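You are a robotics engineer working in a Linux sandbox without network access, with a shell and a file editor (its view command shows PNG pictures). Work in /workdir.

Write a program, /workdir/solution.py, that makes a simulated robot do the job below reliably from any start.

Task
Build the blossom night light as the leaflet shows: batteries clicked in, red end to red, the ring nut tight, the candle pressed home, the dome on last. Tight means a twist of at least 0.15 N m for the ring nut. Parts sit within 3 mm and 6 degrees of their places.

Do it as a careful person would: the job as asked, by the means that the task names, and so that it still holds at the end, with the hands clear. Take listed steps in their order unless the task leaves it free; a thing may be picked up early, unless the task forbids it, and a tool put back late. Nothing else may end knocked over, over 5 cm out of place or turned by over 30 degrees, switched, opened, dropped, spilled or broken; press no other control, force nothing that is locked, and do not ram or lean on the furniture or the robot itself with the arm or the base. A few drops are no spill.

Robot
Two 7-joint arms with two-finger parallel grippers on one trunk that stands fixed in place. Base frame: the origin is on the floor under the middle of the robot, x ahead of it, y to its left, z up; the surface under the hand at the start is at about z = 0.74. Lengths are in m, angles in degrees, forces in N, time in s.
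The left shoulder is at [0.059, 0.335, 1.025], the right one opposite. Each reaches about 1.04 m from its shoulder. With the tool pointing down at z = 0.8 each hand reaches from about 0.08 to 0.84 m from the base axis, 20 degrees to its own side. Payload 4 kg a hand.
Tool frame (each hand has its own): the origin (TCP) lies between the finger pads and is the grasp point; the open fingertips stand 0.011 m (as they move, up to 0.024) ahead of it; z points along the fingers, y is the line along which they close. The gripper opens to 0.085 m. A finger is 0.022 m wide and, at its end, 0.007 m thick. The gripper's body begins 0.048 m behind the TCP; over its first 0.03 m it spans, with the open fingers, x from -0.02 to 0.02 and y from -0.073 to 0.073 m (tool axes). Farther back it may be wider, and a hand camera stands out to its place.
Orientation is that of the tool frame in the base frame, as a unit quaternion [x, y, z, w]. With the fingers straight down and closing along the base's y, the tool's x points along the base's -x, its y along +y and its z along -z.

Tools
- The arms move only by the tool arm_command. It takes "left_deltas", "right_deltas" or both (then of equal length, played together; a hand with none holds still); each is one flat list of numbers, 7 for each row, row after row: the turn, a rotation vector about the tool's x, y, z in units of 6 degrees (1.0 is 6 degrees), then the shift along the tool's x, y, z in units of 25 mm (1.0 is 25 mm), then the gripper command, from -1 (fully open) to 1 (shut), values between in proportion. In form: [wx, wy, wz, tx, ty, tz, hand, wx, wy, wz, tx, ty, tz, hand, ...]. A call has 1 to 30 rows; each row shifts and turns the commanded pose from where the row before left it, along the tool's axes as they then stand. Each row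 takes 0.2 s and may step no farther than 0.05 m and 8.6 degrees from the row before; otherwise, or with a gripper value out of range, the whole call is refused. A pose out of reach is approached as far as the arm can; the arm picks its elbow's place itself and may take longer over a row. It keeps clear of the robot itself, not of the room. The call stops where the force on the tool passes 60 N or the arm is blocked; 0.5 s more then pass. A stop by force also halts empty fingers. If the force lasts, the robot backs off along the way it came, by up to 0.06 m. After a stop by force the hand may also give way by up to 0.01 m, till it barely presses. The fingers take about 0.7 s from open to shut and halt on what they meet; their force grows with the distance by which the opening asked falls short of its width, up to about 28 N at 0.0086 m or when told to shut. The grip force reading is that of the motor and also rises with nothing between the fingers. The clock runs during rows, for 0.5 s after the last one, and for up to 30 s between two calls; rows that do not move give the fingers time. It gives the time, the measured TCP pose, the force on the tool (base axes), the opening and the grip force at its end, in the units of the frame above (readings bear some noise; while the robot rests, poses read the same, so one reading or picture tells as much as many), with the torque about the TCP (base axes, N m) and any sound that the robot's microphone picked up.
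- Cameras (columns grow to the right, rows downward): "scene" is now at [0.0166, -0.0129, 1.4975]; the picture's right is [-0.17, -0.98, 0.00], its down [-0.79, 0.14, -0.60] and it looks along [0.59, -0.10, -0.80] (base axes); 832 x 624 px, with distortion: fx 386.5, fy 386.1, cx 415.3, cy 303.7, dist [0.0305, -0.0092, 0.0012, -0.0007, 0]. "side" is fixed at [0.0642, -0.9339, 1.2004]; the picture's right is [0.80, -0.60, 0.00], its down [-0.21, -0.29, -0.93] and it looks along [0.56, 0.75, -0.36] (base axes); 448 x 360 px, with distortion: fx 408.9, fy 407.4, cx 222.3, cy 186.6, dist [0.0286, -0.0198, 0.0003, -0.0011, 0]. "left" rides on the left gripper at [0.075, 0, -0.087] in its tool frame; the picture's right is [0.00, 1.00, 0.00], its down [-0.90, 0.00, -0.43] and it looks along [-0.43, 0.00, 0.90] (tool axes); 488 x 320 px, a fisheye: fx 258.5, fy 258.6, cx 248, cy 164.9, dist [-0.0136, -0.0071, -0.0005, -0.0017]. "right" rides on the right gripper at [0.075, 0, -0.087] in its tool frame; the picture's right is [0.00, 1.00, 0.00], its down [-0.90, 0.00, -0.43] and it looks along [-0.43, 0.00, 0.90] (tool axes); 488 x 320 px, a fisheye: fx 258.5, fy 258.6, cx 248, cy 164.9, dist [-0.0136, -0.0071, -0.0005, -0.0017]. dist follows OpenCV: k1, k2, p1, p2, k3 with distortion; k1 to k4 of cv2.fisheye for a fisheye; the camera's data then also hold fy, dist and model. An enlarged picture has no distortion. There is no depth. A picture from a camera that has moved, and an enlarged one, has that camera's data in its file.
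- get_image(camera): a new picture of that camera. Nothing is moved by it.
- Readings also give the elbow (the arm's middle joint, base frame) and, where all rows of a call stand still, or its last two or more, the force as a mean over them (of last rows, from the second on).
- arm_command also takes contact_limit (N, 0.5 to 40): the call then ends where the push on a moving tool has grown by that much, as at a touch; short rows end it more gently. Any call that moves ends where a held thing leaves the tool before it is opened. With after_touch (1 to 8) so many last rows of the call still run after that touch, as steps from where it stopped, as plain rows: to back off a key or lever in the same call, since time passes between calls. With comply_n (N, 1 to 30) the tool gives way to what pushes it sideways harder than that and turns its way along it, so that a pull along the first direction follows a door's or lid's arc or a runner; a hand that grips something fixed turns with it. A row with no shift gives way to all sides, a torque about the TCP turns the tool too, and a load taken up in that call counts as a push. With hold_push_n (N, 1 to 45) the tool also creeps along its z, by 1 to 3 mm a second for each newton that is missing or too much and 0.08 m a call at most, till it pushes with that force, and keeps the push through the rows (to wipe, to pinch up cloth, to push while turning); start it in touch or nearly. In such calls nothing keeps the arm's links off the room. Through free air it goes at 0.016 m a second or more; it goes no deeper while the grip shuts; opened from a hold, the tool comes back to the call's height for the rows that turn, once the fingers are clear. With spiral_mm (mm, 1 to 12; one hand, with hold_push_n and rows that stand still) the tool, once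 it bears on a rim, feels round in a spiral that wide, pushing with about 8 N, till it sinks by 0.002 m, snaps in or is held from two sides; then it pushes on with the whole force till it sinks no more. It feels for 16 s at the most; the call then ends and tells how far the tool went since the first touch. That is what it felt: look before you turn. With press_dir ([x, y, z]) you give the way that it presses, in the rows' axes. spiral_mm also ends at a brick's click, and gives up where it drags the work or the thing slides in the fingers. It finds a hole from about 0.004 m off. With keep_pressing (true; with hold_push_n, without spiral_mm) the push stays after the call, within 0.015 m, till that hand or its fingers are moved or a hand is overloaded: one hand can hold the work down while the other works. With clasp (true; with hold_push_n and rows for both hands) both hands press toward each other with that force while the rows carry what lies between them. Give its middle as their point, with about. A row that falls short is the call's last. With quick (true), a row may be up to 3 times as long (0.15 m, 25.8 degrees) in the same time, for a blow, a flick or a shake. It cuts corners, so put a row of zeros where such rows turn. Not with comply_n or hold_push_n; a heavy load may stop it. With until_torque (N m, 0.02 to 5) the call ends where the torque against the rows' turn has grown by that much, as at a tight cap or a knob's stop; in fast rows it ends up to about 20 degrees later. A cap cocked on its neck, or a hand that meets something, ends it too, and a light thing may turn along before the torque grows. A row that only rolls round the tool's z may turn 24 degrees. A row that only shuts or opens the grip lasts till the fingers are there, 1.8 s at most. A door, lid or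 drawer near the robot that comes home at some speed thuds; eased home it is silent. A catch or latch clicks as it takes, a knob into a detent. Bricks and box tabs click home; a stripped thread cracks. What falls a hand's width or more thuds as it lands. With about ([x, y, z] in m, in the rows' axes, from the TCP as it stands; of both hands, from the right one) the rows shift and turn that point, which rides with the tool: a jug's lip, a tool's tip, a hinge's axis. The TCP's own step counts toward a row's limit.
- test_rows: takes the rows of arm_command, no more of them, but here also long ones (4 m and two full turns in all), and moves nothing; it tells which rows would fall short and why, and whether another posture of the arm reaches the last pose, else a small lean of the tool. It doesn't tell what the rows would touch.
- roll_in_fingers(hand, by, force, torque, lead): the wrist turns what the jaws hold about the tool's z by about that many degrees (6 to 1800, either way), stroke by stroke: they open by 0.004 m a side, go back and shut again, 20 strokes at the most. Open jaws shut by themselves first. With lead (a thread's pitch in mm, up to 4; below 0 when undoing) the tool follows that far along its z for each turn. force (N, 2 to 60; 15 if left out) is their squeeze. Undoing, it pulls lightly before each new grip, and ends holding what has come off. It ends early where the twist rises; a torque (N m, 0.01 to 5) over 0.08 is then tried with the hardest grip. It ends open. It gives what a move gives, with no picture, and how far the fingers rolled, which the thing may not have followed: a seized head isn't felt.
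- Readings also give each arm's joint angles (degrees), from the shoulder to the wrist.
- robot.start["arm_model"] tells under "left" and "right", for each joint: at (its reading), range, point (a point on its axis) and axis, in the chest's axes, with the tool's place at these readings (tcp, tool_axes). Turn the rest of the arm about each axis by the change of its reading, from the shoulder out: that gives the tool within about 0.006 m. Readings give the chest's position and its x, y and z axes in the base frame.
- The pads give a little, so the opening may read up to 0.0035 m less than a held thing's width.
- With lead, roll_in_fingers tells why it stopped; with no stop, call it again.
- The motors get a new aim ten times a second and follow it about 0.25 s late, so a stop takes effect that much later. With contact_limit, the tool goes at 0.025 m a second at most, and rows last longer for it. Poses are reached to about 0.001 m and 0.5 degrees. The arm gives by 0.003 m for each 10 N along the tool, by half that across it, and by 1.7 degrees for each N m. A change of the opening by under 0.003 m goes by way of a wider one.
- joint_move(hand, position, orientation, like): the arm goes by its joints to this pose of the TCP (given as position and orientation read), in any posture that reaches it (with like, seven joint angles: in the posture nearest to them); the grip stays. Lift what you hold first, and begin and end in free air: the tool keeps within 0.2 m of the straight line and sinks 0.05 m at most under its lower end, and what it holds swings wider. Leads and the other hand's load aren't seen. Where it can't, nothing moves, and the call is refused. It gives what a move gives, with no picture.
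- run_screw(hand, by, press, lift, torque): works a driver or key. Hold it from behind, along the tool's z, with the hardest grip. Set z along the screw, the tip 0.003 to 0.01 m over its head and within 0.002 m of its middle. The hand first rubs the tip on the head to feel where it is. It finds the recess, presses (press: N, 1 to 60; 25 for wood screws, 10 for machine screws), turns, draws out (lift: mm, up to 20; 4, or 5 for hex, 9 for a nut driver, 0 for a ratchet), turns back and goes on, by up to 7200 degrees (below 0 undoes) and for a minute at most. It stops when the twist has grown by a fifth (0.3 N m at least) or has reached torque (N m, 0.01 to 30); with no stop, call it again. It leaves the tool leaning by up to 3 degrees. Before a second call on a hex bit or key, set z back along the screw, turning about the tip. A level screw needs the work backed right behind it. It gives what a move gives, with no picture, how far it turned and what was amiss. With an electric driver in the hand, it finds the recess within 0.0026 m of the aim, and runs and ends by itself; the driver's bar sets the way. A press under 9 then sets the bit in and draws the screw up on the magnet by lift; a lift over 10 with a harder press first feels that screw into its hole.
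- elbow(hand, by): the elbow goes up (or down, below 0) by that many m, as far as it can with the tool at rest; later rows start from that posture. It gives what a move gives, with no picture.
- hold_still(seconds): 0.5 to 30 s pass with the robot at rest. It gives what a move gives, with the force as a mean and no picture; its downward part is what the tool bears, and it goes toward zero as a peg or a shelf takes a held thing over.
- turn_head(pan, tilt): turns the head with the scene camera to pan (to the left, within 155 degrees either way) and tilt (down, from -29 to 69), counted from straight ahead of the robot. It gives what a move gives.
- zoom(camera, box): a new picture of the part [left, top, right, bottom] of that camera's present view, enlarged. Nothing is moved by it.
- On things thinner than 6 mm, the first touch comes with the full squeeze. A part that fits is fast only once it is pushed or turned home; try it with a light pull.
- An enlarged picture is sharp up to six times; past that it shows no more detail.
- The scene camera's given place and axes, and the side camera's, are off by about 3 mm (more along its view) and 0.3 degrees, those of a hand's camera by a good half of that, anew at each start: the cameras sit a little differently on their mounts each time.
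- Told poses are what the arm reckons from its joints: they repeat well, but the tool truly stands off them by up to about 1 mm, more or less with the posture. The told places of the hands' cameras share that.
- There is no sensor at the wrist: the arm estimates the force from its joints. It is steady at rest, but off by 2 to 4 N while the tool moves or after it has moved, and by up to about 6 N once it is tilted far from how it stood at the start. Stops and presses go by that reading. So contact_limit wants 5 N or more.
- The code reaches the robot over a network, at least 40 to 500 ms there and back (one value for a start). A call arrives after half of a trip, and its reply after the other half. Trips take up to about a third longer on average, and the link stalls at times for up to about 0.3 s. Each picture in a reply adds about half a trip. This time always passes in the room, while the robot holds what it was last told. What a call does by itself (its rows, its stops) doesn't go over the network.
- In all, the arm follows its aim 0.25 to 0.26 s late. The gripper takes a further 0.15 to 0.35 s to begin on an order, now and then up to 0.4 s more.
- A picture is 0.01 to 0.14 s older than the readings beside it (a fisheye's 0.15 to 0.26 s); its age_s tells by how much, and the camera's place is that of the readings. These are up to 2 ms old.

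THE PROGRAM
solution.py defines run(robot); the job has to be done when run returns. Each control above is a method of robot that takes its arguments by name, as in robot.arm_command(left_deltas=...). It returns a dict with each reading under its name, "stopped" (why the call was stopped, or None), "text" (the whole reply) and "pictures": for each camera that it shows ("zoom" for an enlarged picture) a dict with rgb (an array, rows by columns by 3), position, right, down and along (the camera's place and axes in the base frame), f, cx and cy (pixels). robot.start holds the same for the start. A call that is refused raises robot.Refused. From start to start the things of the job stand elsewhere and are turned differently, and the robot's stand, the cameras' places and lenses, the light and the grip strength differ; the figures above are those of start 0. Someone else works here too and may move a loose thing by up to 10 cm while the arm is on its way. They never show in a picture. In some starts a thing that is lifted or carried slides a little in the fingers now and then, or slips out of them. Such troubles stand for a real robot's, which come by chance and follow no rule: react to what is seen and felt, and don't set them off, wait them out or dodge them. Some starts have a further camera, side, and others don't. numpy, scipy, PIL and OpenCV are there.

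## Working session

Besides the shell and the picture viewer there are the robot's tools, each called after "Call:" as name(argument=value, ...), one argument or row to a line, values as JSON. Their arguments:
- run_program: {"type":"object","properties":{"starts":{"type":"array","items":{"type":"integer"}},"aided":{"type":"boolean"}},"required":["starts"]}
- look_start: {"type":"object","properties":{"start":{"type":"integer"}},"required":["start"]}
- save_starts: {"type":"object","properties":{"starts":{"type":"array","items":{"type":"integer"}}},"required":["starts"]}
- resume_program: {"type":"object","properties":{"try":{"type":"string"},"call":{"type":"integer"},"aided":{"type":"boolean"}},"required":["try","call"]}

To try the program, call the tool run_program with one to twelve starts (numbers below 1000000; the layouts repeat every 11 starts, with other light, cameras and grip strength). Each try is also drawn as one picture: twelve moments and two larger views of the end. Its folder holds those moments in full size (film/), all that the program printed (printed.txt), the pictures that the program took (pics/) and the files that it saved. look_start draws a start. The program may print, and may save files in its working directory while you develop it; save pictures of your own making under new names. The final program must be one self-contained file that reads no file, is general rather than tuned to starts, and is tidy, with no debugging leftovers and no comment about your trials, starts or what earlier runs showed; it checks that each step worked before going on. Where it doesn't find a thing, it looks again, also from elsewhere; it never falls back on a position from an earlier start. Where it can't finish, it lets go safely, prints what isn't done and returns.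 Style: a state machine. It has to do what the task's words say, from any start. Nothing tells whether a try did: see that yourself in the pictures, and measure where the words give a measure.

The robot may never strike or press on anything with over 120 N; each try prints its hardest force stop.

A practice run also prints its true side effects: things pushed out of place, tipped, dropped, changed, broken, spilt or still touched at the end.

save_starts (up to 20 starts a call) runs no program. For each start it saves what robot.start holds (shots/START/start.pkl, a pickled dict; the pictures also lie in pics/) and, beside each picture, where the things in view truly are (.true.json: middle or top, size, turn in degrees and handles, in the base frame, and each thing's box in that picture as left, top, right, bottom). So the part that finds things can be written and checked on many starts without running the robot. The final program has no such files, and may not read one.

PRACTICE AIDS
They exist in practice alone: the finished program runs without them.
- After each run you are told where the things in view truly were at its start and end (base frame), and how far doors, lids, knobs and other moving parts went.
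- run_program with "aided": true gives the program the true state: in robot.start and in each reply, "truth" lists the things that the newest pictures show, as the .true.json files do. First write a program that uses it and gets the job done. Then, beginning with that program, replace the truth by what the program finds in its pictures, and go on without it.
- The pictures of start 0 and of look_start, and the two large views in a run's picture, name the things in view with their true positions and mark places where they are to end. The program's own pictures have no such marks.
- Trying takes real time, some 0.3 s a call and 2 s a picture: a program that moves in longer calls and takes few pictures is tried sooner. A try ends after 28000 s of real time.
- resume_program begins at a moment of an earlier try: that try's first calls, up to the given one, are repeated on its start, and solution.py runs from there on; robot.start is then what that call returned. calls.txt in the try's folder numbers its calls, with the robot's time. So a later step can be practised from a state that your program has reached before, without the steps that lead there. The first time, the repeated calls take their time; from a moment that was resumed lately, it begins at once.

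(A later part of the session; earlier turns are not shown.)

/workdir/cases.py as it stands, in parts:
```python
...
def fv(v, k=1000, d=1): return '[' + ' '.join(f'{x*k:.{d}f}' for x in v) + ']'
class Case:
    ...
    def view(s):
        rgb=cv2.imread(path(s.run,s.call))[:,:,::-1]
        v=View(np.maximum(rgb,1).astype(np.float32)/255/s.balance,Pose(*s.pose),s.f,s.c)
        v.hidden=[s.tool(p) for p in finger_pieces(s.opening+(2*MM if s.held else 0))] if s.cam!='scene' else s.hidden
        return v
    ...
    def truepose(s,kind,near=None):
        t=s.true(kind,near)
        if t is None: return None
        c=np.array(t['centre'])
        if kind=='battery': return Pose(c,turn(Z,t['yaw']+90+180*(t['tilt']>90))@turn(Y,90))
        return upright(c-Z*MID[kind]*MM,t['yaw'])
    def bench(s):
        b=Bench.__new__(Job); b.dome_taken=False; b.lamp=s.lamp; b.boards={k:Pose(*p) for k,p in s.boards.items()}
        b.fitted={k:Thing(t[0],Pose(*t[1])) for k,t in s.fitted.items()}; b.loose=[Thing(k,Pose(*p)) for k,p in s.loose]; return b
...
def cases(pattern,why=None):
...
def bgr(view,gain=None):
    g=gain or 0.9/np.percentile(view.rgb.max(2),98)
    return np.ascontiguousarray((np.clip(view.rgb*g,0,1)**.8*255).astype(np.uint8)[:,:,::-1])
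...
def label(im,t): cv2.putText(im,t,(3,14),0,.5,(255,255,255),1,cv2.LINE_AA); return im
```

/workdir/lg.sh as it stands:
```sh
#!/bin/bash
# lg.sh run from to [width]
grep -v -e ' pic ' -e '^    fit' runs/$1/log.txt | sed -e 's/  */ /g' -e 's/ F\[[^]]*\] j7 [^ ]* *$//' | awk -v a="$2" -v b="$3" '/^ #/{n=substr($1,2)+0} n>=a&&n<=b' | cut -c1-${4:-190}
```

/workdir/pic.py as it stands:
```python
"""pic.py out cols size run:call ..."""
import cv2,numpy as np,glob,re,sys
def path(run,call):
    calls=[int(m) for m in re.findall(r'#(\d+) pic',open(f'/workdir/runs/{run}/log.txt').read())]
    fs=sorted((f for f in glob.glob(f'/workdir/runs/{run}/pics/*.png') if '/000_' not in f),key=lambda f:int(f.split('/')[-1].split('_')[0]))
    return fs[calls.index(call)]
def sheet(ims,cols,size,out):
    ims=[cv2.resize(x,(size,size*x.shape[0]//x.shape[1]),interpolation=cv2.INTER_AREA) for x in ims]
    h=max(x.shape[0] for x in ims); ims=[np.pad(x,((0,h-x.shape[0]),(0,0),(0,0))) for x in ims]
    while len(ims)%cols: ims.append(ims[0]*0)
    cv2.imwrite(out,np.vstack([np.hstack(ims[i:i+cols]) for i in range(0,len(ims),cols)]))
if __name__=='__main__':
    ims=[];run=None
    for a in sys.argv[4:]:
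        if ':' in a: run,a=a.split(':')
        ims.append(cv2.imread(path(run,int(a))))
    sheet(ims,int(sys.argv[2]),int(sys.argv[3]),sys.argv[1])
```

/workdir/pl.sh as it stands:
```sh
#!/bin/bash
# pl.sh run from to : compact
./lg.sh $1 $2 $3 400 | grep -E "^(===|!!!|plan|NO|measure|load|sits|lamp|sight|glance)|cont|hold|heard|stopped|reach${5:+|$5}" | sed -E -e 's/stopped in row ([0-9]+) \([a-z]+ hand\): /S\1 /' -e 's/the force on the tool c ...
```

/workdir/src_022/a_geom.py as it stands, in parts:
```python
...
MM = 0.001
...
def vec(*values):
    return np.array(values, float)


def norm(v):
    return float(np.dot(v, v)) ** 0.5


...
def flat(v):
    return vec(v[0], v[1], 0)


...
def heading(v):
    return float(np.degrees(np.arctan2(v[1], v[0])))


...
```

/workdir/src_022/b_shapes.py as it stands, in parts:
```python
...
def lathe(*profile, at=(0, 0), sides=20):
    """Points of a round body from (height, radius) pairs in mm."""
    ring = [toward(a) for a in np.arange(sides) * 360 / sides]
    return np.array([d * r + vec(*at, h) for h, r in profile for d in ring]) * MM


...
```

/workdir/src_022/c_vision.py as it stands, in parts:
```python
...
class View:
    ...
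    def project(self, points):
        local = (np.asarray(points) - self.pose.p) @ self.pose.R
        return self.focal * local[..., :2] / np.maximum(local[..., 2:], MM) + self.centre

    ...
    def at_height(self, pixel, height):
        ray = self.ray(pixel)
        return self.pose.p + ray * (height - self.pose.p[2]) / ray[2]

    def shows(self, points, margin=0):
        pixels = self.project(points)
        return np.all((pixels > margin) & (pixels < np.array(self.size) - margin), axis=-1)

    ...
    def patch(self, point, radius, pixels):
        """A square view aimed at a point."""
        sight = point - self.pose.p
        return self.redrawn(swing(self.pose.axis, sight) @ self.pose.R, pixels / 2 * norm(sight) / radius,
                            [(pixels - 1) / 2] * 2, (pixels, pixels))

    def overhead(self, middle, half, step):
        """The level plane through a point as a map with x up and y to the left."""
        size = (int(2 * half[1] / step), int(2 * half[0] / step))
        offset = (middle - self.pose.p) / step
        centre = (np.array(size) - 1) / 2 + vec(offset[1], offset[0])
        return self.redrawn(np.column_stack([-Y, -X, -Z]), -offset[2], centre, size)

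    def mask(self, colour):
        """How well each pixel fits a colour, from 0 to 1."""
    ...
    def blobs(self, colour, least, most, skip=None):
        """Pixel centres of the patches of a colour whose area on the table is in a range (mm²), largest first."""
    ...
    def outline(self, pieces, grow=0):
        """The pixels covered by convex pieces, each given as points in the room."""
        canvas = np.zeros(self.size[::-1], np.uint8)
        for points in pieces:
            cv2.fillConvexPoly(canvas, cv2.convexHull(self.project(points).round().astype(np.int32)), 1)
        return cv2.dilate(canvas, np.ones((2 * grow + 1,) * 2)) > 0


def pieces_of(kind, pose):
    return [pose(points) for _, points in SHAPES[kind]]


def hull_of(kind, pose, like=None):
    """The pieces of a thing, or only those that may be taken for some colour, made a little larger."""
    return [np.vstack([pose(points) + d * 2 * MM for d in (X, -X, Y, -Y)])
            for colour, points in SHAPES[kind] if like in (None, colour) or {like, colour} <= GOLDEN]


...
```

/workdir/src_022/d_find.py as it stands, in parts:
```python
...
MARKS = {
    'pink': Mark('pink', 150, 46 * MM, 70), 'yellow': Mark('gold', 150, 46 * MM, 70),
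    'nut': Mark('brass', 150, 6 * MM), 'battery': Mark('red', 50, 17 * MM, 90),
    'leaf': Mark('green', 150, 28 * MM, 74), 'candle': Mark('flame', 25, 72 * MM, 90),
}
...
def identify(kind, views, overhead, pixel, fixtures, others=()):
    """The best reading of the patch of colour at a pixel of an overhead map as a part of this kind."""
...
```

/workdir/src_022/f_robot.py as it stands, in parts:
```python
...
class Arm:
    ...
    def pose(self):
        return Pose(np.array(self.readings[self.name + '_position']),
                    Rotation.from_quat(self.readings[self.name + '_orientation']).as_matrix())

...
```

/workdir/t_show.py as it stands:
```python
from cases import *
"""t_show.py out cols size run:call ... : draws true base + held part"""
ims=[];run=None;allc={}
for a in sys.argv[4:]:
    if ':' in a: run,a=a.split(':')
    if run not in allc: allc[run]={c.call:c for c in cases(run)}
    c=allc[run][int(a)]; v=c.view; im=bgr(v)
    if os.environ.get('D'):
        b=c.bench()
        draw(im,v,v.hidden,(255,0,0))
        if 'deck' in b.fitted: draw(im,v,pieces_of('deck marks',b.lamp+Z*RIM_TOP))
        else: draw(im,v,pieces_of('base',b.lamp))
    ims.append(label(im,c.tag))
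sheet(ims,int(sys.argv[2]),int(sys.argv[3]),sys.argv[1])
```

```bash
cd /workdir; sed -n 1,168p src/d_find.py; OMP_NUM_THREADS=1 python3 t_show.py v/p56.png 3 488 023_start56:530 534 537 541 543 525
```

```text
# ---------------------------------------------------------------------------------------------- finding things

@dataclass(eq=False)
class Thing:
    kind: str
    pose: Pose
    score: float = 1.0
    measured: bool = False

    @property
    def lying(self):
        return self.pose.tilt > 30

    @property
    def inverted(self):
        return self.pose.tilt > 140

    @property
    def middle(self):
        return self.pose(Z * MARKS[self.kind].height) if self.kind in MARKS else self.pose.p

    @property
    def lowest(self):
        return np.vstack(pieces_of(self.kind, self.pose))[:, 2].min()


@dataclass
class Mark:
    """The patch of colour that gives a loose part away, and how the part lies when it is on its side."""
    colour: str
    least: float
    height: float
    lean: float = 0.0


MARKS = {
    'pink': Mark('pink', 150, 46 * MM, 70), 'yellow': Mark('gold', 150, 46 * MM, 70),
    'nut': Mark('brass', 150, 6 * MM), 'battery': Mark('red', 50, 17 * MM, 90),
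    'leaf': Mark('green', 150, 28 * MM, 74), 'candle': Mark('flame', 25, 72 * MM, 90),
}
WANTED = {'pink': 2, 'yellow': 2, 'nut': 1, 'battery': 2, 'leaf': 4, 'candle': 1}


def support_height(point, fixtures):
    """Height of the surface under a point."""
    for kind, half, top in (('rack', (118, 56), RACK_TOP), ('rest', (115, 37.5), REST_TOP)):
        if kind in fixtures and np.all(np.abs(fixtures[kind].inverse()(point)[:2]) < vec(*half) * MM):
            return TABLE + top
    if 'deck' in fixtures and norm(flat(point - fixtures['deck'].p)) < 75 * MM:
        return fixtures['deck'].p[2] + DECK_TOP
    if 'base' in fixtures and norm(flat(point - fixtures['base'].p)) < 90 * MM:
        return TABLE + (RIM_TOP if norm(flat(point - fixtures['base'].p)) > 61 * MM else 14 * MM)
    return TABLE


def guesses(kind, view, pixel, fixtures):
    """Poses in which a loose part would show its mark at a pixel."""
    mark = MARKS[kind]
    points = np.vstack([points for _, points in SHAPES[kind]])
    spins = (0, 30, 60, 90) if kind == 'leaf' else (0,)
    rotations = [] if kind == 'battery' else [turn(Z, spin) for spin in spins]
    if mark.lean:
        rotations += [turn(Z, a) @ turn(Y, mark.lean) @ turn(Z, spin) for a in range(0, 360, 20) for spin in spins[::2]]
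    if kind in PICKS:
        rotations += [turn(Y, 180) @ turn(Z, spin) for spin in spins]
    if kind == 'candle' and 'base' in fixtures:
        in_post = fixtures['base'] + Z * (POST_TOP - 3 * MM)
        if norm(view.at_height(pixel, in_post.p[2] + mark.height) - in_post(Z * mark.height)) < 20 * MM:
            yield in_post
    floors = {support_height(view.at_height(pixel, TABLE + h * MM), fixtures) for h in range(0, 100, 8)}
    for rotation, floor in itertools.product(rotations, floors):
        height = floor - (points @ rotation.T)[:, 2].min()
        if rotation[2, 2] > 0.99 and kind == 'candle':
            height = TABLE + SOCKET_FLOOR
        elif rotation[2, 2] > 0.99 and kind in PICKS and floor >= TABLE + RACK_TOP:
            height -= PICK_DEPTH
        centre = rotation @ Z * mark.height
        place = view.at_height(pixel, height + centre[2]) - centre
        if len(floors) == 1 or any(support_height(place + d * 8 * MM, fixtures) == floor for d in (X, -X, Y, -Y)):
            yield Pose(place, rotation)


def resting_freedoms(kind, pose):
    if 30 < pose.tilt < 140:
        return sliding(yaw=30) + (turns(pose.axis * 60) if kind == 'leaf' else [])
    return sliding(yaw=60 if kind == 'leaf' else 0)


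def identify(kind, views, overhead, pixel, fixtures, others=()):
    """The best reading of the patch of colour at a pixel of an overhead map as a part of this kind."""
    poses = list(guesses(kind, overhead, pixel, fixtures))
    if not poses:
        return Thing(kind, Pose(np.zeros(3)), 0)
    wide = [Match(kind, view, poses[0], margin=45 * MM, behind=others) for view in views]
    poses.sort(key=lambda pose: -sum(match.score(pose) for match in wide))
    found = []
    for pose in [pose for stance in range(3) for pose in [p for p in poses if round(p.tilt / 90) == stance][:2]]:
        matches = [Match(kind, view, pose, pixels=64, behind=others) for view in views]
        pivot = pose(Z * MARKS[kind].height)
        found.append(Thing(kind, *fit(matches, pose, resting_freedoms(kind, pose), pivot, (3, 2, 1, 1))))
        if found[-1].score > 0.8:
            break
    return max(found, key=lambda thing: thing.score - 0.05 * thing.lying)


def lacks_stem(thing, view):
    """Whether a reading is that of a fallen pick whose stem does not show where it would have to."""
    return thing.kind in PICKS and thing.lying and Match(stem(25), view, thing.pose).score(thing.pose) < 0.1


def find_loose(view, fixtures, table, known, missing):
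    """The loose parts of the missing kinds in an overhead map, besides the known things."""
    found = []
    skip = view.outline([piece for thing in known for piece in pieces_of(thing.kind, thing.pose)], 3) | ~table
    for alike in (('pink',), ('candle',), ('yellow', 'nut'), ('battery',), ('leaf',)):
        mark, kinds = MARKS[alike[0]], [kind for kind in alike if kind in missing]
        for _ in range(2 if kinds else 0):
            fresh = []
            for pixel in view.blobs(mark.colour, mark.least, 6000, skip):
                readings = [identify(kind, [view], view, pixel, fixtures) for kind in kinds]
                thing = max(readings, key=lambda t: t.score - 0.25 * lacks_stem(t, view))
                if thing.score > 0.42 and is_free_standing(thing, fixtures) and all(
                        norm(thing.middle - other.middle) > 12 * MM for other in found + fresh):
                    fresh.append(thing)
            found += fresh
            skip |= view.outline([piece for thing in fresh for piece in pieces_of(thing.kind, thing.pose)], 3)
            if not fresh:
                break
    return sorted(found, key=lambda thing: -thing.score)


def measure_loose(thing, views, fixtures, built):
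    """A part's pose from close views of where it was last seen, and how well it fits them."""
    mark = MARKS[thing.kind]
    overhead = views[-1].overhead(thing.middle, (0.06, 0.06), 0.4 * MM)
    skip = overhead.outline([piece for other in built for piece in hull_of(other.kind, other.pose, mark.colour)])
    pixels = sorted(overhead.blobs(mark.colour, mark.least, 9000, skip),
                    key=lambda pixel: norm(pixel - np.array(overhead.size) / 2))
    found = [identify(thing.kind, views, overhead, pixel, fixtures, built) for pixel in pixels[:3]]
    found = [t for t in found if t.score > 0.4 and is_free_standing(t, fixtures)]
    if not found:
        return thing.pose, 0
    best = max(found, key=lambda t: t.score - 6 * norm(t.middle - thing.middle))
    matches = [Match(best.kind, view, best.pose, 8 * MM, 128, behind=built) for view in views]
    freedoms = resting_freedoms(best.kind, best.pose)
    if best.kind in PICKS and not best.lying:
        freedoms += turns(X * 3, Y * 3)
    resting = fit(matches, best.pose, freedoms, best.middle, (3, 2, 1, 1, 1))
    freedoms += shifts(Z * 5 * MM) + turns(X * 8, Y * 8)
    propped = fit(matches, resting[0], freedoms, best.middle, (3, 2, 1, 1, 1))
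    gain = propped[1] - resting[1] - (0.03 if best.lying and best.kind in PICKS else 0.1)
    return propped if gain > 0 and Thing(best.kind, propped[0]).lowest > TABLE - 4 * MM else resting


def settled(thing):
    """A part as it comes to rest when it is let go: a pick's stem sinks to the table."""
    excess = thing.pose.tilt - MARKS[thing.kind].lean if thing.kind in PICKS and thing.lying else 0
    return Thing(thing.kind, thing.pose.turned(turn(cross(thing.pose.axis, Z), excess), thing.middle))


def is_free_standing(thing, fixtures):
    """False for what is only printed on the leaflet or is a fitting of the base."""
    if 'leaflet' in fixtures:
        x, y, _ = fixtures['leaflet'].inverse()(thing.pose.p)
        if x > 8 * MM and abs(y) < 210 * MM:
            return False
    return True
```

View /workdir/v/p56.png

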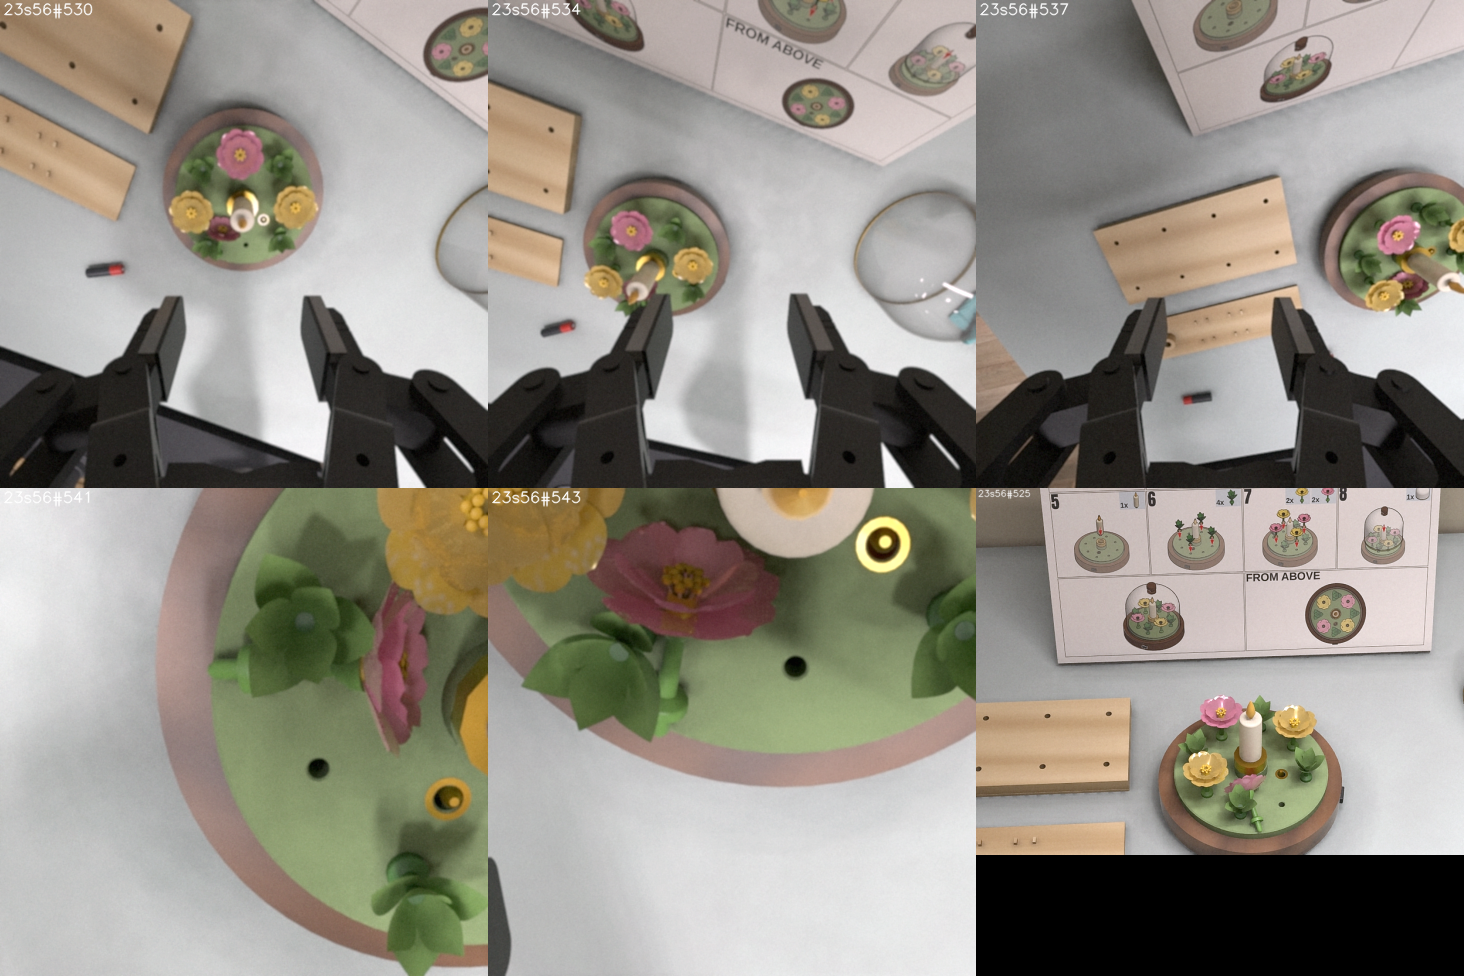

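```bash
cd /workdir; sed -n 1,239p src/c_vision.py
```

```text
# ------------------------------------------------------------------------------------------------------ vision

# Hue and saturation ranges, in a picture balanced so that the table is grey.
COLOURS = {
    'pink': (-34, -2, 0.22, 0.75), 'red': (-4, 9, 0.52, 2), 'walnut': (9, 25, 0.24, 0.92), 'pine': (25, 35, 0.26, 0.57),
    'gold': (34, 52, 0.47, 2), 'lime': (56, 125, 0.14, 2), 'green': (70, 125, 0.22, 2), 'cream': (18, 52, 0.1, 0.34),
    'flame': (28, 44, 0.57, 2), 'paper': (-40, 45, 0.045, 0.16), 'wood': (-15, 26, 0.11, 0.92),
}
GOLDEN = {'gold', 'brass', 'flame'}


def ramp(value, width):
    return np.clip(value / width + 0.5, 0, 1)


def blur(image, sigma):
    return cv2.GaussianBlur(image, (0, 0), sigma)


class View:
    """A colour-balanced picture without distortion. Its pose has x to the right, y down and z along the view."""

    def __init__(self, rgb, pose, focal, centre):
        self.rgb, self.pose, self.focal, self.centre = rgb, pose, focal, np.asarray(centre, float)
        self.size = rgb.shape[1::-1]
        self.masks = {}
        self.hidden = []

    @property
    def matrix(self):
        return vec([self.focal, 0, self.centre[0]], [0, self.focal, self.centre[1]], [0, 0, 1]) @ self.pose.R.T

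    def project(self, points):
        local = (np.asarray(points) - self.pose.p) @ self.pose.R
        return self.focal * local[..., :2] / np.maximum(local[..., 2:], MM) + self.centre

    def ray(self, pixel):
        return unit(self.pose.R @ vec(*(np.asarray(pixel) - self.centre), self.focal))

    def at_height(self, pixel, height):
        ray = self.ray(pixel)
        return self.pose.p + ray * (height - self.pose.p[2]) / ray[2]

    def shows(self, points, margin=0):
        pixels = self.project(points)
        return np.all((pixels > margin) & (pixels < np.array(self.size) - margin), axis=-1)

    def redrawn(self, rotation, focal, centre, size):
        """The same picture as another camera at the same place would take it; black where nothing is seen."""
        other = View(np.zeros((size[1], size[0], 3), np.float32), Pose(self.pose.p, rotation), focal, centre)
        source = blur(self.rgb, 0.5 * self.focal / focal) if self.focal > 1.3 * focal else self.rgb
        other.hidden = self.hidden
        other.rgb = cv2.warpPerspective(source, other.matrix @ np.linalg.inv(self.matrix), tuple(size))
        return other

    def patch(self, point, radius, pixels):
        """A square view aimed at a point."""
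        sight = point - self.pose.p
        return self.redrawn(swing(self.pose.axis, sight) @ self.pose.R, pixels / 2 * norm(sight) / radius,
                            [(pixels - 1) / 2] * 2, (pixels, pixels))

    def overhead(self, middle, half, step):
        """The level plane through a point as a map with x up and y to the left."""
        size = (int(2 * half[1] / step), int(2 * half[0] / step))
        offset = (middle - self.pose.p) / step
        centre = (np.array(size) - 1) / 2 + vec(offset[1], offset[0])
        return self.redrawn(np.column_stack([-Y, -X, -Z]), -offset[2], centre, size)

    def mask(self, colour):
        """How well each pixel fits a colour, from 0 to 1."""
        if not self.masks:
            hue, saturation, value = cv2.split(cv2.cvtColor(blur(self.rgb, 0.7), cv2.COLOR_RGB2HSV))
            seen = cv2.erode((self.rgb.max(2) > 0).astype(np.float32), np.ones((5, 5)))
            self.masks = {'hue': (hue + 90) % 360 - 90, 'saturation': saturation * value / (value + 0.004),
                          'value': value, 'seen': seen}
        if colour not in self.masks:
            self.masks[colour] = self.classify(colour).astype(np.float32) * self.masks['seen']
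        return self.masks[colour]

    def classify(self, colour):
        hue, saturation, value = (self.masks[name] for name in ('hue', 'saturation', 'value'))
        if colour == 'grey':
            return ramp(0.09 - saturation, 0.04) * (1 - self.mask('dark'))
        if colour == 'slate':
            return ramp(0.085 - saturation, 0.04)
        if colour == 'dark':
            return ramp(0.5 - self.shade(40 * MM), 0.15) * ramp(0.35 - saturation, 0.15)
        if colour == 'pit':
            return ramp(0.68 - self.shade(9 * MM), 0.25)
        if colour == 'brass':
            glare = ramp(value - max(0.93, 1.4 * np.median(value)), 0.06) * ((saturation < 0.12) | (abs(hue - 45) < 20))
            return np.maximum(self.mask('gold'), glare)
        low, high, pale, vivid = COLOURS[colour]
        softness = min(0.07, pale)
        if colour == 'green':
            # A pick's green is deeper or bluer than the deck's, which turns yellower where shade deepens it.
            pale = np.maximum(0.48 - 0.02 * (hue - 80), pale)
        in_hue = ramp(np.minimum(hue - low, high - hue), 3)
        return in_hue * ramp(np.minimum(saturation - pale, vivid - saturation), softness)

    def shade(self, width):
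        """Each pixel's brightness as a share of that around it, for dark spots up to a width."""
        size = int(width * self.focal * max(-self.pose.axis[2], 0.6) / max(self.pose.p[2] - TABLE - 0.03, 0.08)) | 1
        value = self.masks['value']
        return value / (cv2.morphologyEx(blur(value, 1), cv2.MORPH_CLOSE, np.ones((size, size))) + 1e-3)

    def blobs(self, colour, least, most, skip=None):
        """Pixel centres of the patches of a colour whose area on the table is in a range (mm²), largest first."""
        mask = (self.mask(colour) > 0.5) & ~self.outline(self.hidden)
        mask = cv2.morphologyEx((mask if skip is None else mask & ~skip).astype(np.uint8), cv2.MORPH_CLOSE,
                                np.ones((3, 3)))
        _, _, stats, centres = cv2.connectedComponentsWithStats(mask)
        areas = stats[1:, cv2.CC_STAT_AREA] * ((self.pose.p[2] - TABLE) / self.focal / MM) ** 2
        return [centres[i + 1] for i in np.argsort(-areas) if least <= areas[i] <= most]

    def outline(self, pieces, grow=0):
        """The pixels covered by convex pieces, each given as points in the room."""
        canvas = np.zeros(self.size[::-1], np.uint8)
        for points in pieces:
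            cv2.fillConvexPoly(canvas, cv2.convexHull(self.project(points).round().astype(np.int32)), 1)
        return cv2.dilate(canvas, np.ones((2 * grow + 1,) * 2)) > 0


def pieces_of(kind, pose):
    return [pose(points) for _, points in SHAPES[kind]]


def hull_of(kind, pose, like=None):
    """The pieces of a thing, or only those that may be taken for some colour, made a little larger."""
    return [np.vstack([pose(points) + d * 2 * MM for d in (X, -X, Y, -Y)])
            for colour, points in SHAPES[kind] if like in (None, colour) or {like, colour} <= GOLDEN]


def stitched(views):
    """One overhead map of the table from several views out of the same place."""
    maps = [view.overhead(vec(0.63, -0.05, TABLE), (0.45, 0.68), MM) for view in views]
    for other in maps[1:]:
        seen = cv2.erode((other.rgb.max(2) > 0).astype(np.uint8), np.ones((5, 5))) > 0
        maps[0].rgb[seen] = other.rgb[seen]
    return maps[0]


def filled(mask, gap):
    """A soft mask with its narrow gaps and its holes closed."""
    disc = cv2.getStructuringElement(cv2.MORPH_ELLIPSE, (gap, gap))
    solid = ndimage.binary_fill_holes(cv2.morphologyEx((mask > 0.5).astype(np.uint8), cv2.MORPH_CLOSE, disc))
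    return np.maximum(mask, cv2.erode(solid.astype(np.float32), np.ones((3, 3))))


class Match:
    """Compares the drawing of a kind of thing, or of a list of pieces, with the colours in one view. It ignores what
    hidden pieces cover and, where other things are behind it, their colours."""

    def __init__(self, kind, view, pose, margin=12 * MM, pixels=96, hidden=(), behind=()):
        self.pieces = SHAPES[kind] if isinstance(kind, str) else kind
        self.colours = sorted({colour for colour, _ in self.pieces})
        self.points = np.vstack([points for _, points in self.pieces])
        self.ends = np.cumsum([0] + [len(points) for _, points in self.pieces])
        self.middles = np.array([points.mean(0) for _, points in self.pieces])
        middle = (self.points.min(0) + self.points.max(0)) / 2
        radius = np.linalg.norm(self.points - middle, axis=1).max() + margin
        self.view = view.patch(pose(middle), radius, 2 * pixels)
        self.step = radius / pixels * 2
        self.kind, self.pixels = kind, pixels
        masks = [self.view.mask(colour) for colour in self.colours]
        if kind not in ('nut', 'dome'):
            open_work = ('green', 'pit', 'wood') if kind == 'lamp' else ('green', 'pit')
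            masks = [mask if colour in open_work else filled(mask, 7) for colour, mask in zip(self.colours, masks)]
        seen = self.view.mask('seen') * ~self.view.outline([*hidden, *view.hidden], 2)
        alike = [[piece for thing in behind for piece in hull_of(thing.kind, thing.pose, colour)] for colour in self.colours]
        self.seen = self.shrink(np.dstack([seen * ~self.view.outline(pieces, 2) for pieces in alike]))
        self.observed = self.shrink(np.dstack(masks)) * self.seen

    def shrink(self, image):
        small = cv2.resize(image.astype(np.float32), (self.pixels,) * 2, interpolation=cv2.INTER_AREA)
        return small.reshape(self.pixels, self.pixels, -1)

    def draw(self, pose):
        corners = (self.view.project(pose(self.points)) * 16).round().clip(-1e6, 1e6).astype(np.int32)
        canvas = np.zeros((2 * self.pixels, 2 * self.pixels, len(self.colours)), np.uint8)
        for i in np.argsort(-np.linalg.norm(pose(self.middles) - self.view.pose.p, axis=1)):
            paint = [255 * (colour == self.pieces[i][0]) for colour in self.colours]
            cv2.fillConvexPoly(canvas, cv2.convexHull(corners[self.ends[i]:self.ends[i + 1]]), paint, cv2.LINE_8, 4)
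        return self.shrink(canvas) / 255 * self.seen

    def misfit(self, pose, sigma):
        return blur(self.draw(pose) - self.observed, sigma).ravel()

    def doubt(self, pose, sigma):
        """The misfit that is to be expected from an outline that is off by a third of a millimetre."""
        edges = np.gradient(blur(self.draw(pose), sigma), axis=(0, 1))
        return norm(np.ravel(edges)) * 0.25 * MM / self.step

    def score(self, pose):
        """1 where the drawing covers its colours and nothing else, 0 where it is beside them."""
        drawn = self.draw(pose)
        near = cv2.dilate(drawn.max(2), np.ones((7, 7)))[..., None]
        return float(np.minimum(drawn, self.observed).sum() / (np.maximum(drawn, self.observed * near).sum() + 1))


def shifts(*directions):
    """Freedoms of a fit: shifts, each as long as it is uncertain."""
    return [(np.asarray(d, float), np.zeros(3)) for d in directions]


def turns(*axes):
    """Freedoms of a fit: turns about axes, each as long (degrees) as it is uncertain."""
    return [(np.zeros(3), np.radians(a)) for a in axes]


def fit(matches, pose, freedoms, pivot=None, sigmas=(4, 4, 2, 2, 1, 1, 1)):
    """Moves a pose within its freedoms until its drawing lies on the pictures. Returns the pose and its score."""
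    moves, spins = (np.array(part) for part in zip(*freedoms))
    pivot = pose.p if pivot is None else pivot
    lever = np.linalg.norm(pose(matches[0].points) - pivot, axis=1).max()
    probes = matches[0].step / (np.linalg.norm(moves, axis=1) + lever * np.linalg.norm(spins, axis=1))

    def moved(amounts):
        return pose.turned(cv2.Rodrigues(amounts @ spins)[0], pivot) + amounts @ moves

    def misfit(amounts, sigma):
        return np.concatenate([match.misfit(moved(amounts), sigma) for match in matches] + [doubt * amounts])

    amounts = np.zeros(len(freedoms))
    for sigma in sigmas:
        doubt = max(match.doubt(moved(amounts), sigma) for match in matches) + 0.1
        error = misfit(amounts, sigma)
        slopes = np.array([(misfit(amounts + probe, sigma) - misfit(amounts - probe, sigma)) / (2 * probe.sum())
                           for probe in np.diag(probes * max(0.6, sigma / 2))])
        step = -np.linalg.solve(slopes @ slopes.T, slopes @ error)
        amounts = min((amounts + k * step for k in (0, 0.5, 1, 1.7)), key=lambda a: norm(misfit(a, sigma)))
    return moved(amounts), float(np.mean([match.score(moved(amounts)) for match in matches]))


def sliding(reach=20 * MM, yaw=0):
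    """Freedoms of a thing that stays on its support."""
    return shifts(X * reach, Y * reach) + (turns(Z * yaw) if yaw else [])
```

```bash
cd /workdir; cat > t_f56.py <<'EOF'
from cases import *
for c in cases('023_start56'):
    if 'search' in c.why and c.call<600 or c.call in (541,543):
        b=c.bench(); v=c.view
        if not v.shows(b.lamp.p+Z*.04,20): continue
        o=v.overhead(c.point,(0.25,0.25),0.8*MM)
        known=[t for t in b.loose+b.built if t.kind!='deck' and not (t.kind=='pink' and t.lying)]
        for label_,skip in (('all',o.outline([p for t in known for p in pieces_of(t.kind,t.pose)],3)),('like',o.outline([p for t in known for p in hull_of(t.kind,t.pose,'pink')],3))):
            for px in o.blobs('pink',50,6000,skip):
                if norm(flat(o.at_height(px,.78)-b.lamp.p))>.1: continue
                a=identify('pink',[o],o,px,b.fixtures); d=identify('pink',[o],o,px,b.fixtures,[t for t in known if t.kind in MARKS])
                print(c.tag,label_,len(o.blobs('pink',150,6000,skip)),fv(a.middle),round(a.score,2),round(a.pose.tilt),'|',fv(d.middle),round(d.score,2),round(d.pose.tilt),round(heading(d.pose.axis)))
EOF
OMP_NUM_THREADS=1 python3 t_f56.py;  ./pl.sh 023_start56 340 455 150 'survey|^ (pink|yellow|leaf|base)|INJECT|nudged' | grep -v '^ #\|^load\|^lamp' | tail -40
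```

```text
23s56#530 all 2 [551.5 -37.3 798.4] 0.28 70 | [553.5 -31.8 798.4] 0.26 70 -105
23s56#530 all 2 [549.1 -42.1 798.4] 0.28 70 | [550.6 -41.6 798.4] 0.2 70 -41
23s56#530 like 2 [551.3 -37.1 798.4] 0.28 70 | [553.1 -31.8 798.4] 0.26 70 -105
23s56#530 like 2 [549.1 -42.1 798.4] 0.28 70 | [550.6 -41.6 798.4] 0.2 70 -41
23s56#537 all 2 [524.0 -70.3 788.4] 0.42 70 | [499.7 -105.1 744.5] 0.36 180 0
23s56#537 all 2 [569.7 -30.3 798.4] 0.26 70 | [555.4 -36.2 798.4] 0.19 70 -76
23s56#537 like 2 [531.8 -64.4 798.4] 0.42 70 | [499.0 -104.3 744.5] 0.37 180 0
23s56#537 like 2 [570.0 -30.3 798.4] 0.26 70 | [555.8 -36.2 798.4] 0.19 70 -74
23s56#560 all 2 [552.0 -35.6 798.4] 0.29 70 | [553.5 -31.4 798.4] 0.29 70 -104
23s56#560 all 2 [549.2 -42.1 798.4] 0.28 70 | [551.3 -41.0 798.4] 0.21 70 -38
23s56#560 like 2 [552.0 -35.6 798.4] 0.29 70 | [553.1 -31.2 798.4] 0.29 70 -110
23s56#560 like 2 [549.2 -42.1 798.4] 0.28 70 | [551.3 -41.0 798.4] 0.21 70 -38
23s56#567 all 2 [568.3 -30.4 798.4] 0.26 70 | [556.0 -36.1 798.4] 0.19 70 -75
23s56#567 all 2 [529.5 -66.3 798.4] 0.41 70 | [507.7 -94.0 758.4] 0.55 70 155
23s56#567 like 2 [568.4 -30.4 798.4] 0.26 70 | [555.5 -36.0 798.4] 0.19 70 -76
23s56#567 like 2 [530.8 -65.9 798.4] 0.42 70 | [508.0 -94.0 758.4] 0.56 70 154
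23s56#596 all 2 [551.3 -35.8 798.4] 0.3 70 | [552.7 -31.4 798.4] 0.29 70 -106
23s56#596 all 2 [547.9 -42.0 798.4] 0.3 70 | [549.9 -40.0 798.4] 0.25 70 -37
23s56#596 like 2 [550.5 -36.4 798.4] 0.3 70 | [551.5 -31.5 798.4] 0.28 70 -103
23s56#596 like 2 [547.9 -42.0 798.4] 0.3 70 | [549.9 -40.0 798.4] 0.25 70 -37
measure 0s leaf [724.0 44.1 748.4] y37.4 t74.3 h-46 ERR [-1.0 0.1 -0.6] true y-125 t74
plan leaf [709 59 742] t74 left c2.3 w29 take f-46 l8 -> room f180 l8 1s
plan leaf [442 -50 743] t74 right c12.7 w29 take f180 l32 -> lamp ('pick', 3) f90 l42 1s
measure 0s leaf [419.9 -50.5 748.4] y-98.3 t74.2 h178 ERR [0.9 -0.5 -0.6] true y100 t74
plan leaf [441 -51 742] t74 right c13.0 w29 take f178 l32 -> lamp ('pick', 3) f90 l42 0s
sight leaf [553.3 -27.5 961.8] y10.4 t45.3 h-63 ERR [0.3 0.5 -0.2] true y-122 t42 [40.8 1.3] TRUEin [-14.6 0.0 28.7]
sits True leaf [571.7 -96.2 792.0] y155.7 t0.0 h0 ERR [-0.3 0.8 0.0] true y35 t0
=== fit_leaf at 618s call 394
=== fit_blossom at 618s call 394
plan pink [615 100 748] t0 right c3.3 w40 take f135 l8 -> lamp ('pick', 6) f150 l8 2s
measure 0s pink [615.9 98.0 773.5] y-0.0 t3.1 h89 ERR [-0.1 -2.0 -0.5] true y43 t0
plan pink [616 97 748] t3 right c3.6 w40 take f150 l10 -> lamp ('pick', 6) f150 l8 1s
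INJECT blossom row 16 of 16
!!! Hitch('the pink left the fingers')
=== recover at 641s call 404
survey 3s boards {'rack': ('[650.5 195.3 740.0]', 90.1), 'rest': ('[515.3 194.9 740.0]', 90.1), 'leaflet': ('[770.9 -47.7 740.0]', -0.1)} 
 pink [826.5 225.5 765.5] y0.0 t0.0 h0 ERR [-0.5 -0.5 -0.5] true y166 t0 s0.90 
 yellow [626.1 399.6 765.5] y0.0 t0.0 h0 ERR [-0.9 -0.4 -0.5] true y102 t0 s0.89 
 yellow [437.1 366.0 765.5] y0.0 t0.0 h0 ERR [-0.9 -1.0 -0.5] true y118 t0 s0.88 
 base [584.6 -44.8 772.0] y-13.1 t0.0 h0 ERR [0.6 -0.8 0.0] true y-11 t0 s1.00
=== fit_blossom at 648s call 412
plan yellow [437 366 740] t0 left c3.5 w40 take f-45 l8 -> lamp ('pick', 5) f60 l8 1s
measure 0s yellow [438.7 366.1 765.5] y0.0 t0.4 h151 ERR [0.7 -0.9 -0.5] true y118 t0
plan yellow [439 366 740] t0 left c3.6 w40 take f-60 l8 -> lamp ('pick', 5) f60 l8 1s
sits True yellow [557.6 -2.1 795.5] y120.2 t0.0 h0 ERR [-0.4 -1.1 -0.5] true y-121 t0
=== fit_blossom at 686s call 433
plan yellow [626 400 740] t0 left c3.8 w40 take f90 l8 -> lamp ('pick', 7) f-126 l8 1s
measure 1s yellow [627.5 399.9 765.5] y0.0 t0.6 h131 ERR [0.5 -0.1 -0.5] true y102 t0
plan yellow [628 400 740] t1 left c3.9 w40 take f45 l8 -> lamp ('pick', 7) f-126 l8 1s
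INJECT blossom row 17 of 27
!!! Hitch('the yellow left the fingers')
=== recover at 708s call 443
survey 3s boards {'rack': ('[650.3 195.3 740.0]', 90.1), 'rest': ('[515.3 194.8 740.0]', 90.1), 'leaflet': ('[772.0 -47.2 740.0]', -0.6)} 
 pink [826.4 225.5 765.5] y0.0 t0.0 h0 ERR [-0.6 -0.5 -0.5] true y166 t0 s0.90 
 yellow [763.1 64.2 751.4] y-102.7 t70.0 h-103 ERR [-0.9 0.2 0.4] true y31 t70 s0.82 
 base [584.9 -44.8 772.0] y-13.7 t0.0 h0 ERR [0.9 -0.8 0.0] true y-11 t0 s1.00
=== fit_blossom at 712s call 450
plan pink [826 226 740] t0 left c4.6 w40 take f135 l16 -> lamp ('pick', 4) f96 l16 0s
measure 0s pink [826.7 225.1 765.5] y-0.0 t1.7 h89 ERR [-0.3 -0.9 -0.5] true y166 t0
plan pink [827 224 740] t2 left c4.5 w40 take f135 l17 -> lamp ('pick', 4) f96 l16 0s
```

```bash
cd /workdir; cat > t_m56.py <<'EOF'
from cases import *
cs={c.call:c for c in cases('023_start56')}
ims=[]
for k in (530,525,541,543,520,468):
    if k not in cs: continue
    c=cs[k]; v=c.view.patch(vec(.535,-.043,.795),.05,300)
    im=bgr(v); m=np.dstack([v.mask('pink'),v.mask('green'),v.mask('red')])
    ims+= [label(im,c.tag),(m*255).astype(np.uint8)]
    h,s,val=(v.masks[n] for n in ('hue','saturation','value'))
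    sel=(h<9)&(h>-50)&(s>.3)
    print(k,np.percentile(h[sel],[5,25,50,75,95]),np.percentile(s[sel],[5,25,50,75,95]),np.percentile(val[sel],[5,50,95]))
sheet(ims,4,300,'v/m56.png')
EOF
OMP_NUM_THREADS=1 python3 t_m56.py
```

```text
530 [-11.49  -6.44  -1.84   2.32   7.33] [0.36 0.41 0.46 0.52 0.58] [0.22 0.29 0.5 ]
525 [-15.39 -10.95  -6.35  -0.55   7.03] [0.32 0.33 0.35 0.37 0.42] [0.37 0.54 0.63]
541 [-13.59  -9.8   -5.74   0.25   7.43] [0.35 0.43 0.47 0.52 0.57] [0.24 0.31 0.38]
543 [-7.76 -4.3  -1.34  2.81  7.27] [0.42 0.45 0.49 0.53 0.59] [0.21 0.27 0.31]
520 [-16.68 -10.69  -0.82   3.7    6.83] [0.31 0.33 0.35 0.39 0.44] [0.25 0.32 0.47]
```

View /workdir/v/m56.png

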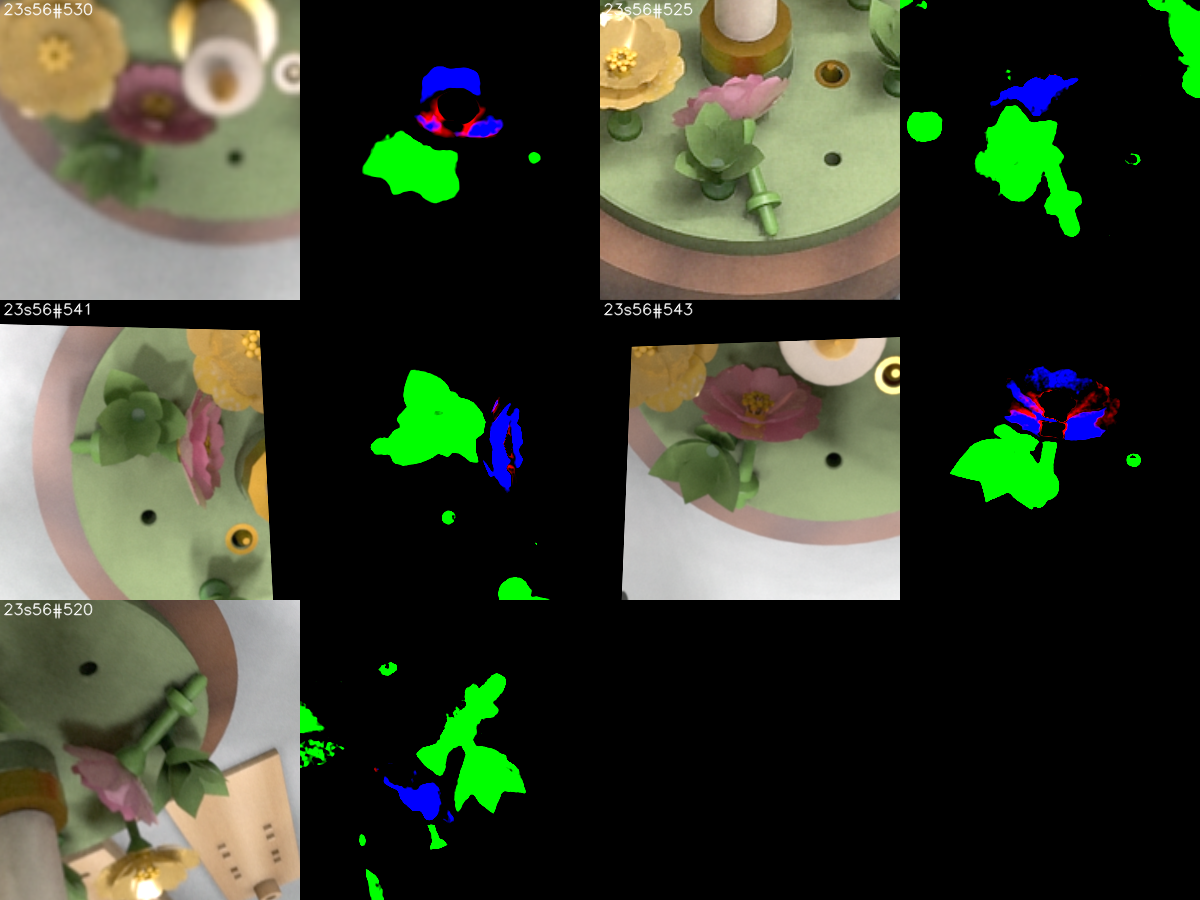

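```bash
cd /workdir; cat > t_hs2.py <<'EOF'
from cases import *
rng=np.random.default_rng(0)
cs=cases('02[23]_*'); H={'rim':[], 'red':[], 'pink':[]}
for i in rng.permutation(len(cs))[:700]:
    c=cs[i]
    if not c.truth or not os.path.exists(path(c.run,c.call)): continue
    v=c.view; v.mask('pink'); h,s=v.masks['hue'],v.masks['saturation']; hid=v.outline(v.hidden,3)
    def take(name,pts):
        pts=pts[v.shows(pts,3)]
        if len(pts):
            x,y=v.project(pts).astype(int).T; ok=~hid[y,x]; H[name]+=list(zip(h[y,x][ok],s[y,x][ok]))
    b=c.truepose('base')
    if b and not any(k[0]=='pick' for k in c.fitted) and not c.held: take('rim',b(lathe((30,80),(30,84),(30,87),sides=60)))
    for t in c.truth:
        if t['name']=='battery' and t['centre'][2]<.75 and c.cam!='scene':
            p=c.truepose('battery',np.array(t['centre'])); take('red',p(np.outer(np.arange(11,22),Z)*MM)+Z*3*MM)
for k,a in H.items():
    if not a: continue
    a=np.array(a); print(k,len(a))
    hh=np.histogram2d(a[:,1],a[:,0],[np.arange(.2,.91,.05),np.arange(-10,16.1,2)])[0]/len(a)*1000
    print('     ',np.arange(-10,16,2))
    for s,r in zip(np.arange(.2,.9,.05),hh): print(f'{s:.2f} ',r.round().astype(int))
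EOF
OMP_NUM_THREADS=1 python3 t_hs2.py
```

```text
rim 37475
      [-10  -8  -6  -4  -2   0   2   4   6   8  10  12  14]
0.20  [ 0  0  0  0  0  0  0  0  1 10 32 30  6]
0.25  [ 0  0  0  0  0  0  0  0  0  0  4 32 38]
0.30  [ 0  0  0  0  0  0  0  0  0  0  0  2 37]
0.35  [0 0 0 0 0 0 0 0 0 0 0 0 3]
0.40  [0 0 0 0 0 0 0 0 0 0 0 0 0]
0.45  [0 0 0 0 0 0 0 0 0 0 0 0 0]
0.50  [0 0 0 0 0 0 0 0 0 0 0 0 0]
0.55  [0 0 0 0 0 0 0 0 0 0 0 0 0]
0.60  [0 0 0 0 0 0 0 0 0 0 0 0 0]
0.65  [0 0 0 0 0 0 0 0 0 0 0 0 0]
0.70  [0 0 0 0 0 0 0 0 0 0 0 0 0]
0.75  [0 0 0 0 0 0 0 0 0 0 0 0 0]
0.80  [0 0 0 0 0 0 0 0 0 0 0 0 0]
0.85  [0 0 0 0 0 0 0 0 0 0 0 0 0]
red 495
      [-10  -8  -6  -4  -2   0   2   4   6   8  10  12  14]
0.20  [0 0 0 0 0 0 0 0 0 0 0 0 0]
0.25  [2 0 0 0 2 0 0 0 0 0 0 0 0]
0.30  [0 2 0 2 0 0 0 0 0 0 0 0 0]
0.35  [ 0  0  2 12  8  0  0  0  0  0  0  0  0]
0.40  [ 0  0  0 12 16  0  0 10  0  0  0  0  0]
0.45  [ 0  0  0 20 91  6  0  0  0  0  0  0  0]
0.50  [  0   0   0   0 109   0   0  10   0   0   0   0   0]
0.55  [ 0  0  0  0 18 18  0  0  0  0  0  0  0]
0.60  [ 0  0  0  0  4 30  2  0  0  0  0  0  0]
0.65  [ 0  0  0  0  0 93 12  0  0  0  0  0  0]
0.70  [  0   0   0   0   2 119  59   0   0   0   0   0   0]
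0.75  [  0   0   0   0   0  65 156   2   0   0   0   0   0]
0.80  [ 0  0  0  0  0  8 53 10  0  0  0  0  0]
0.85  [0 0 0 0 0 0 4 2 0 0 0 0 0]
```

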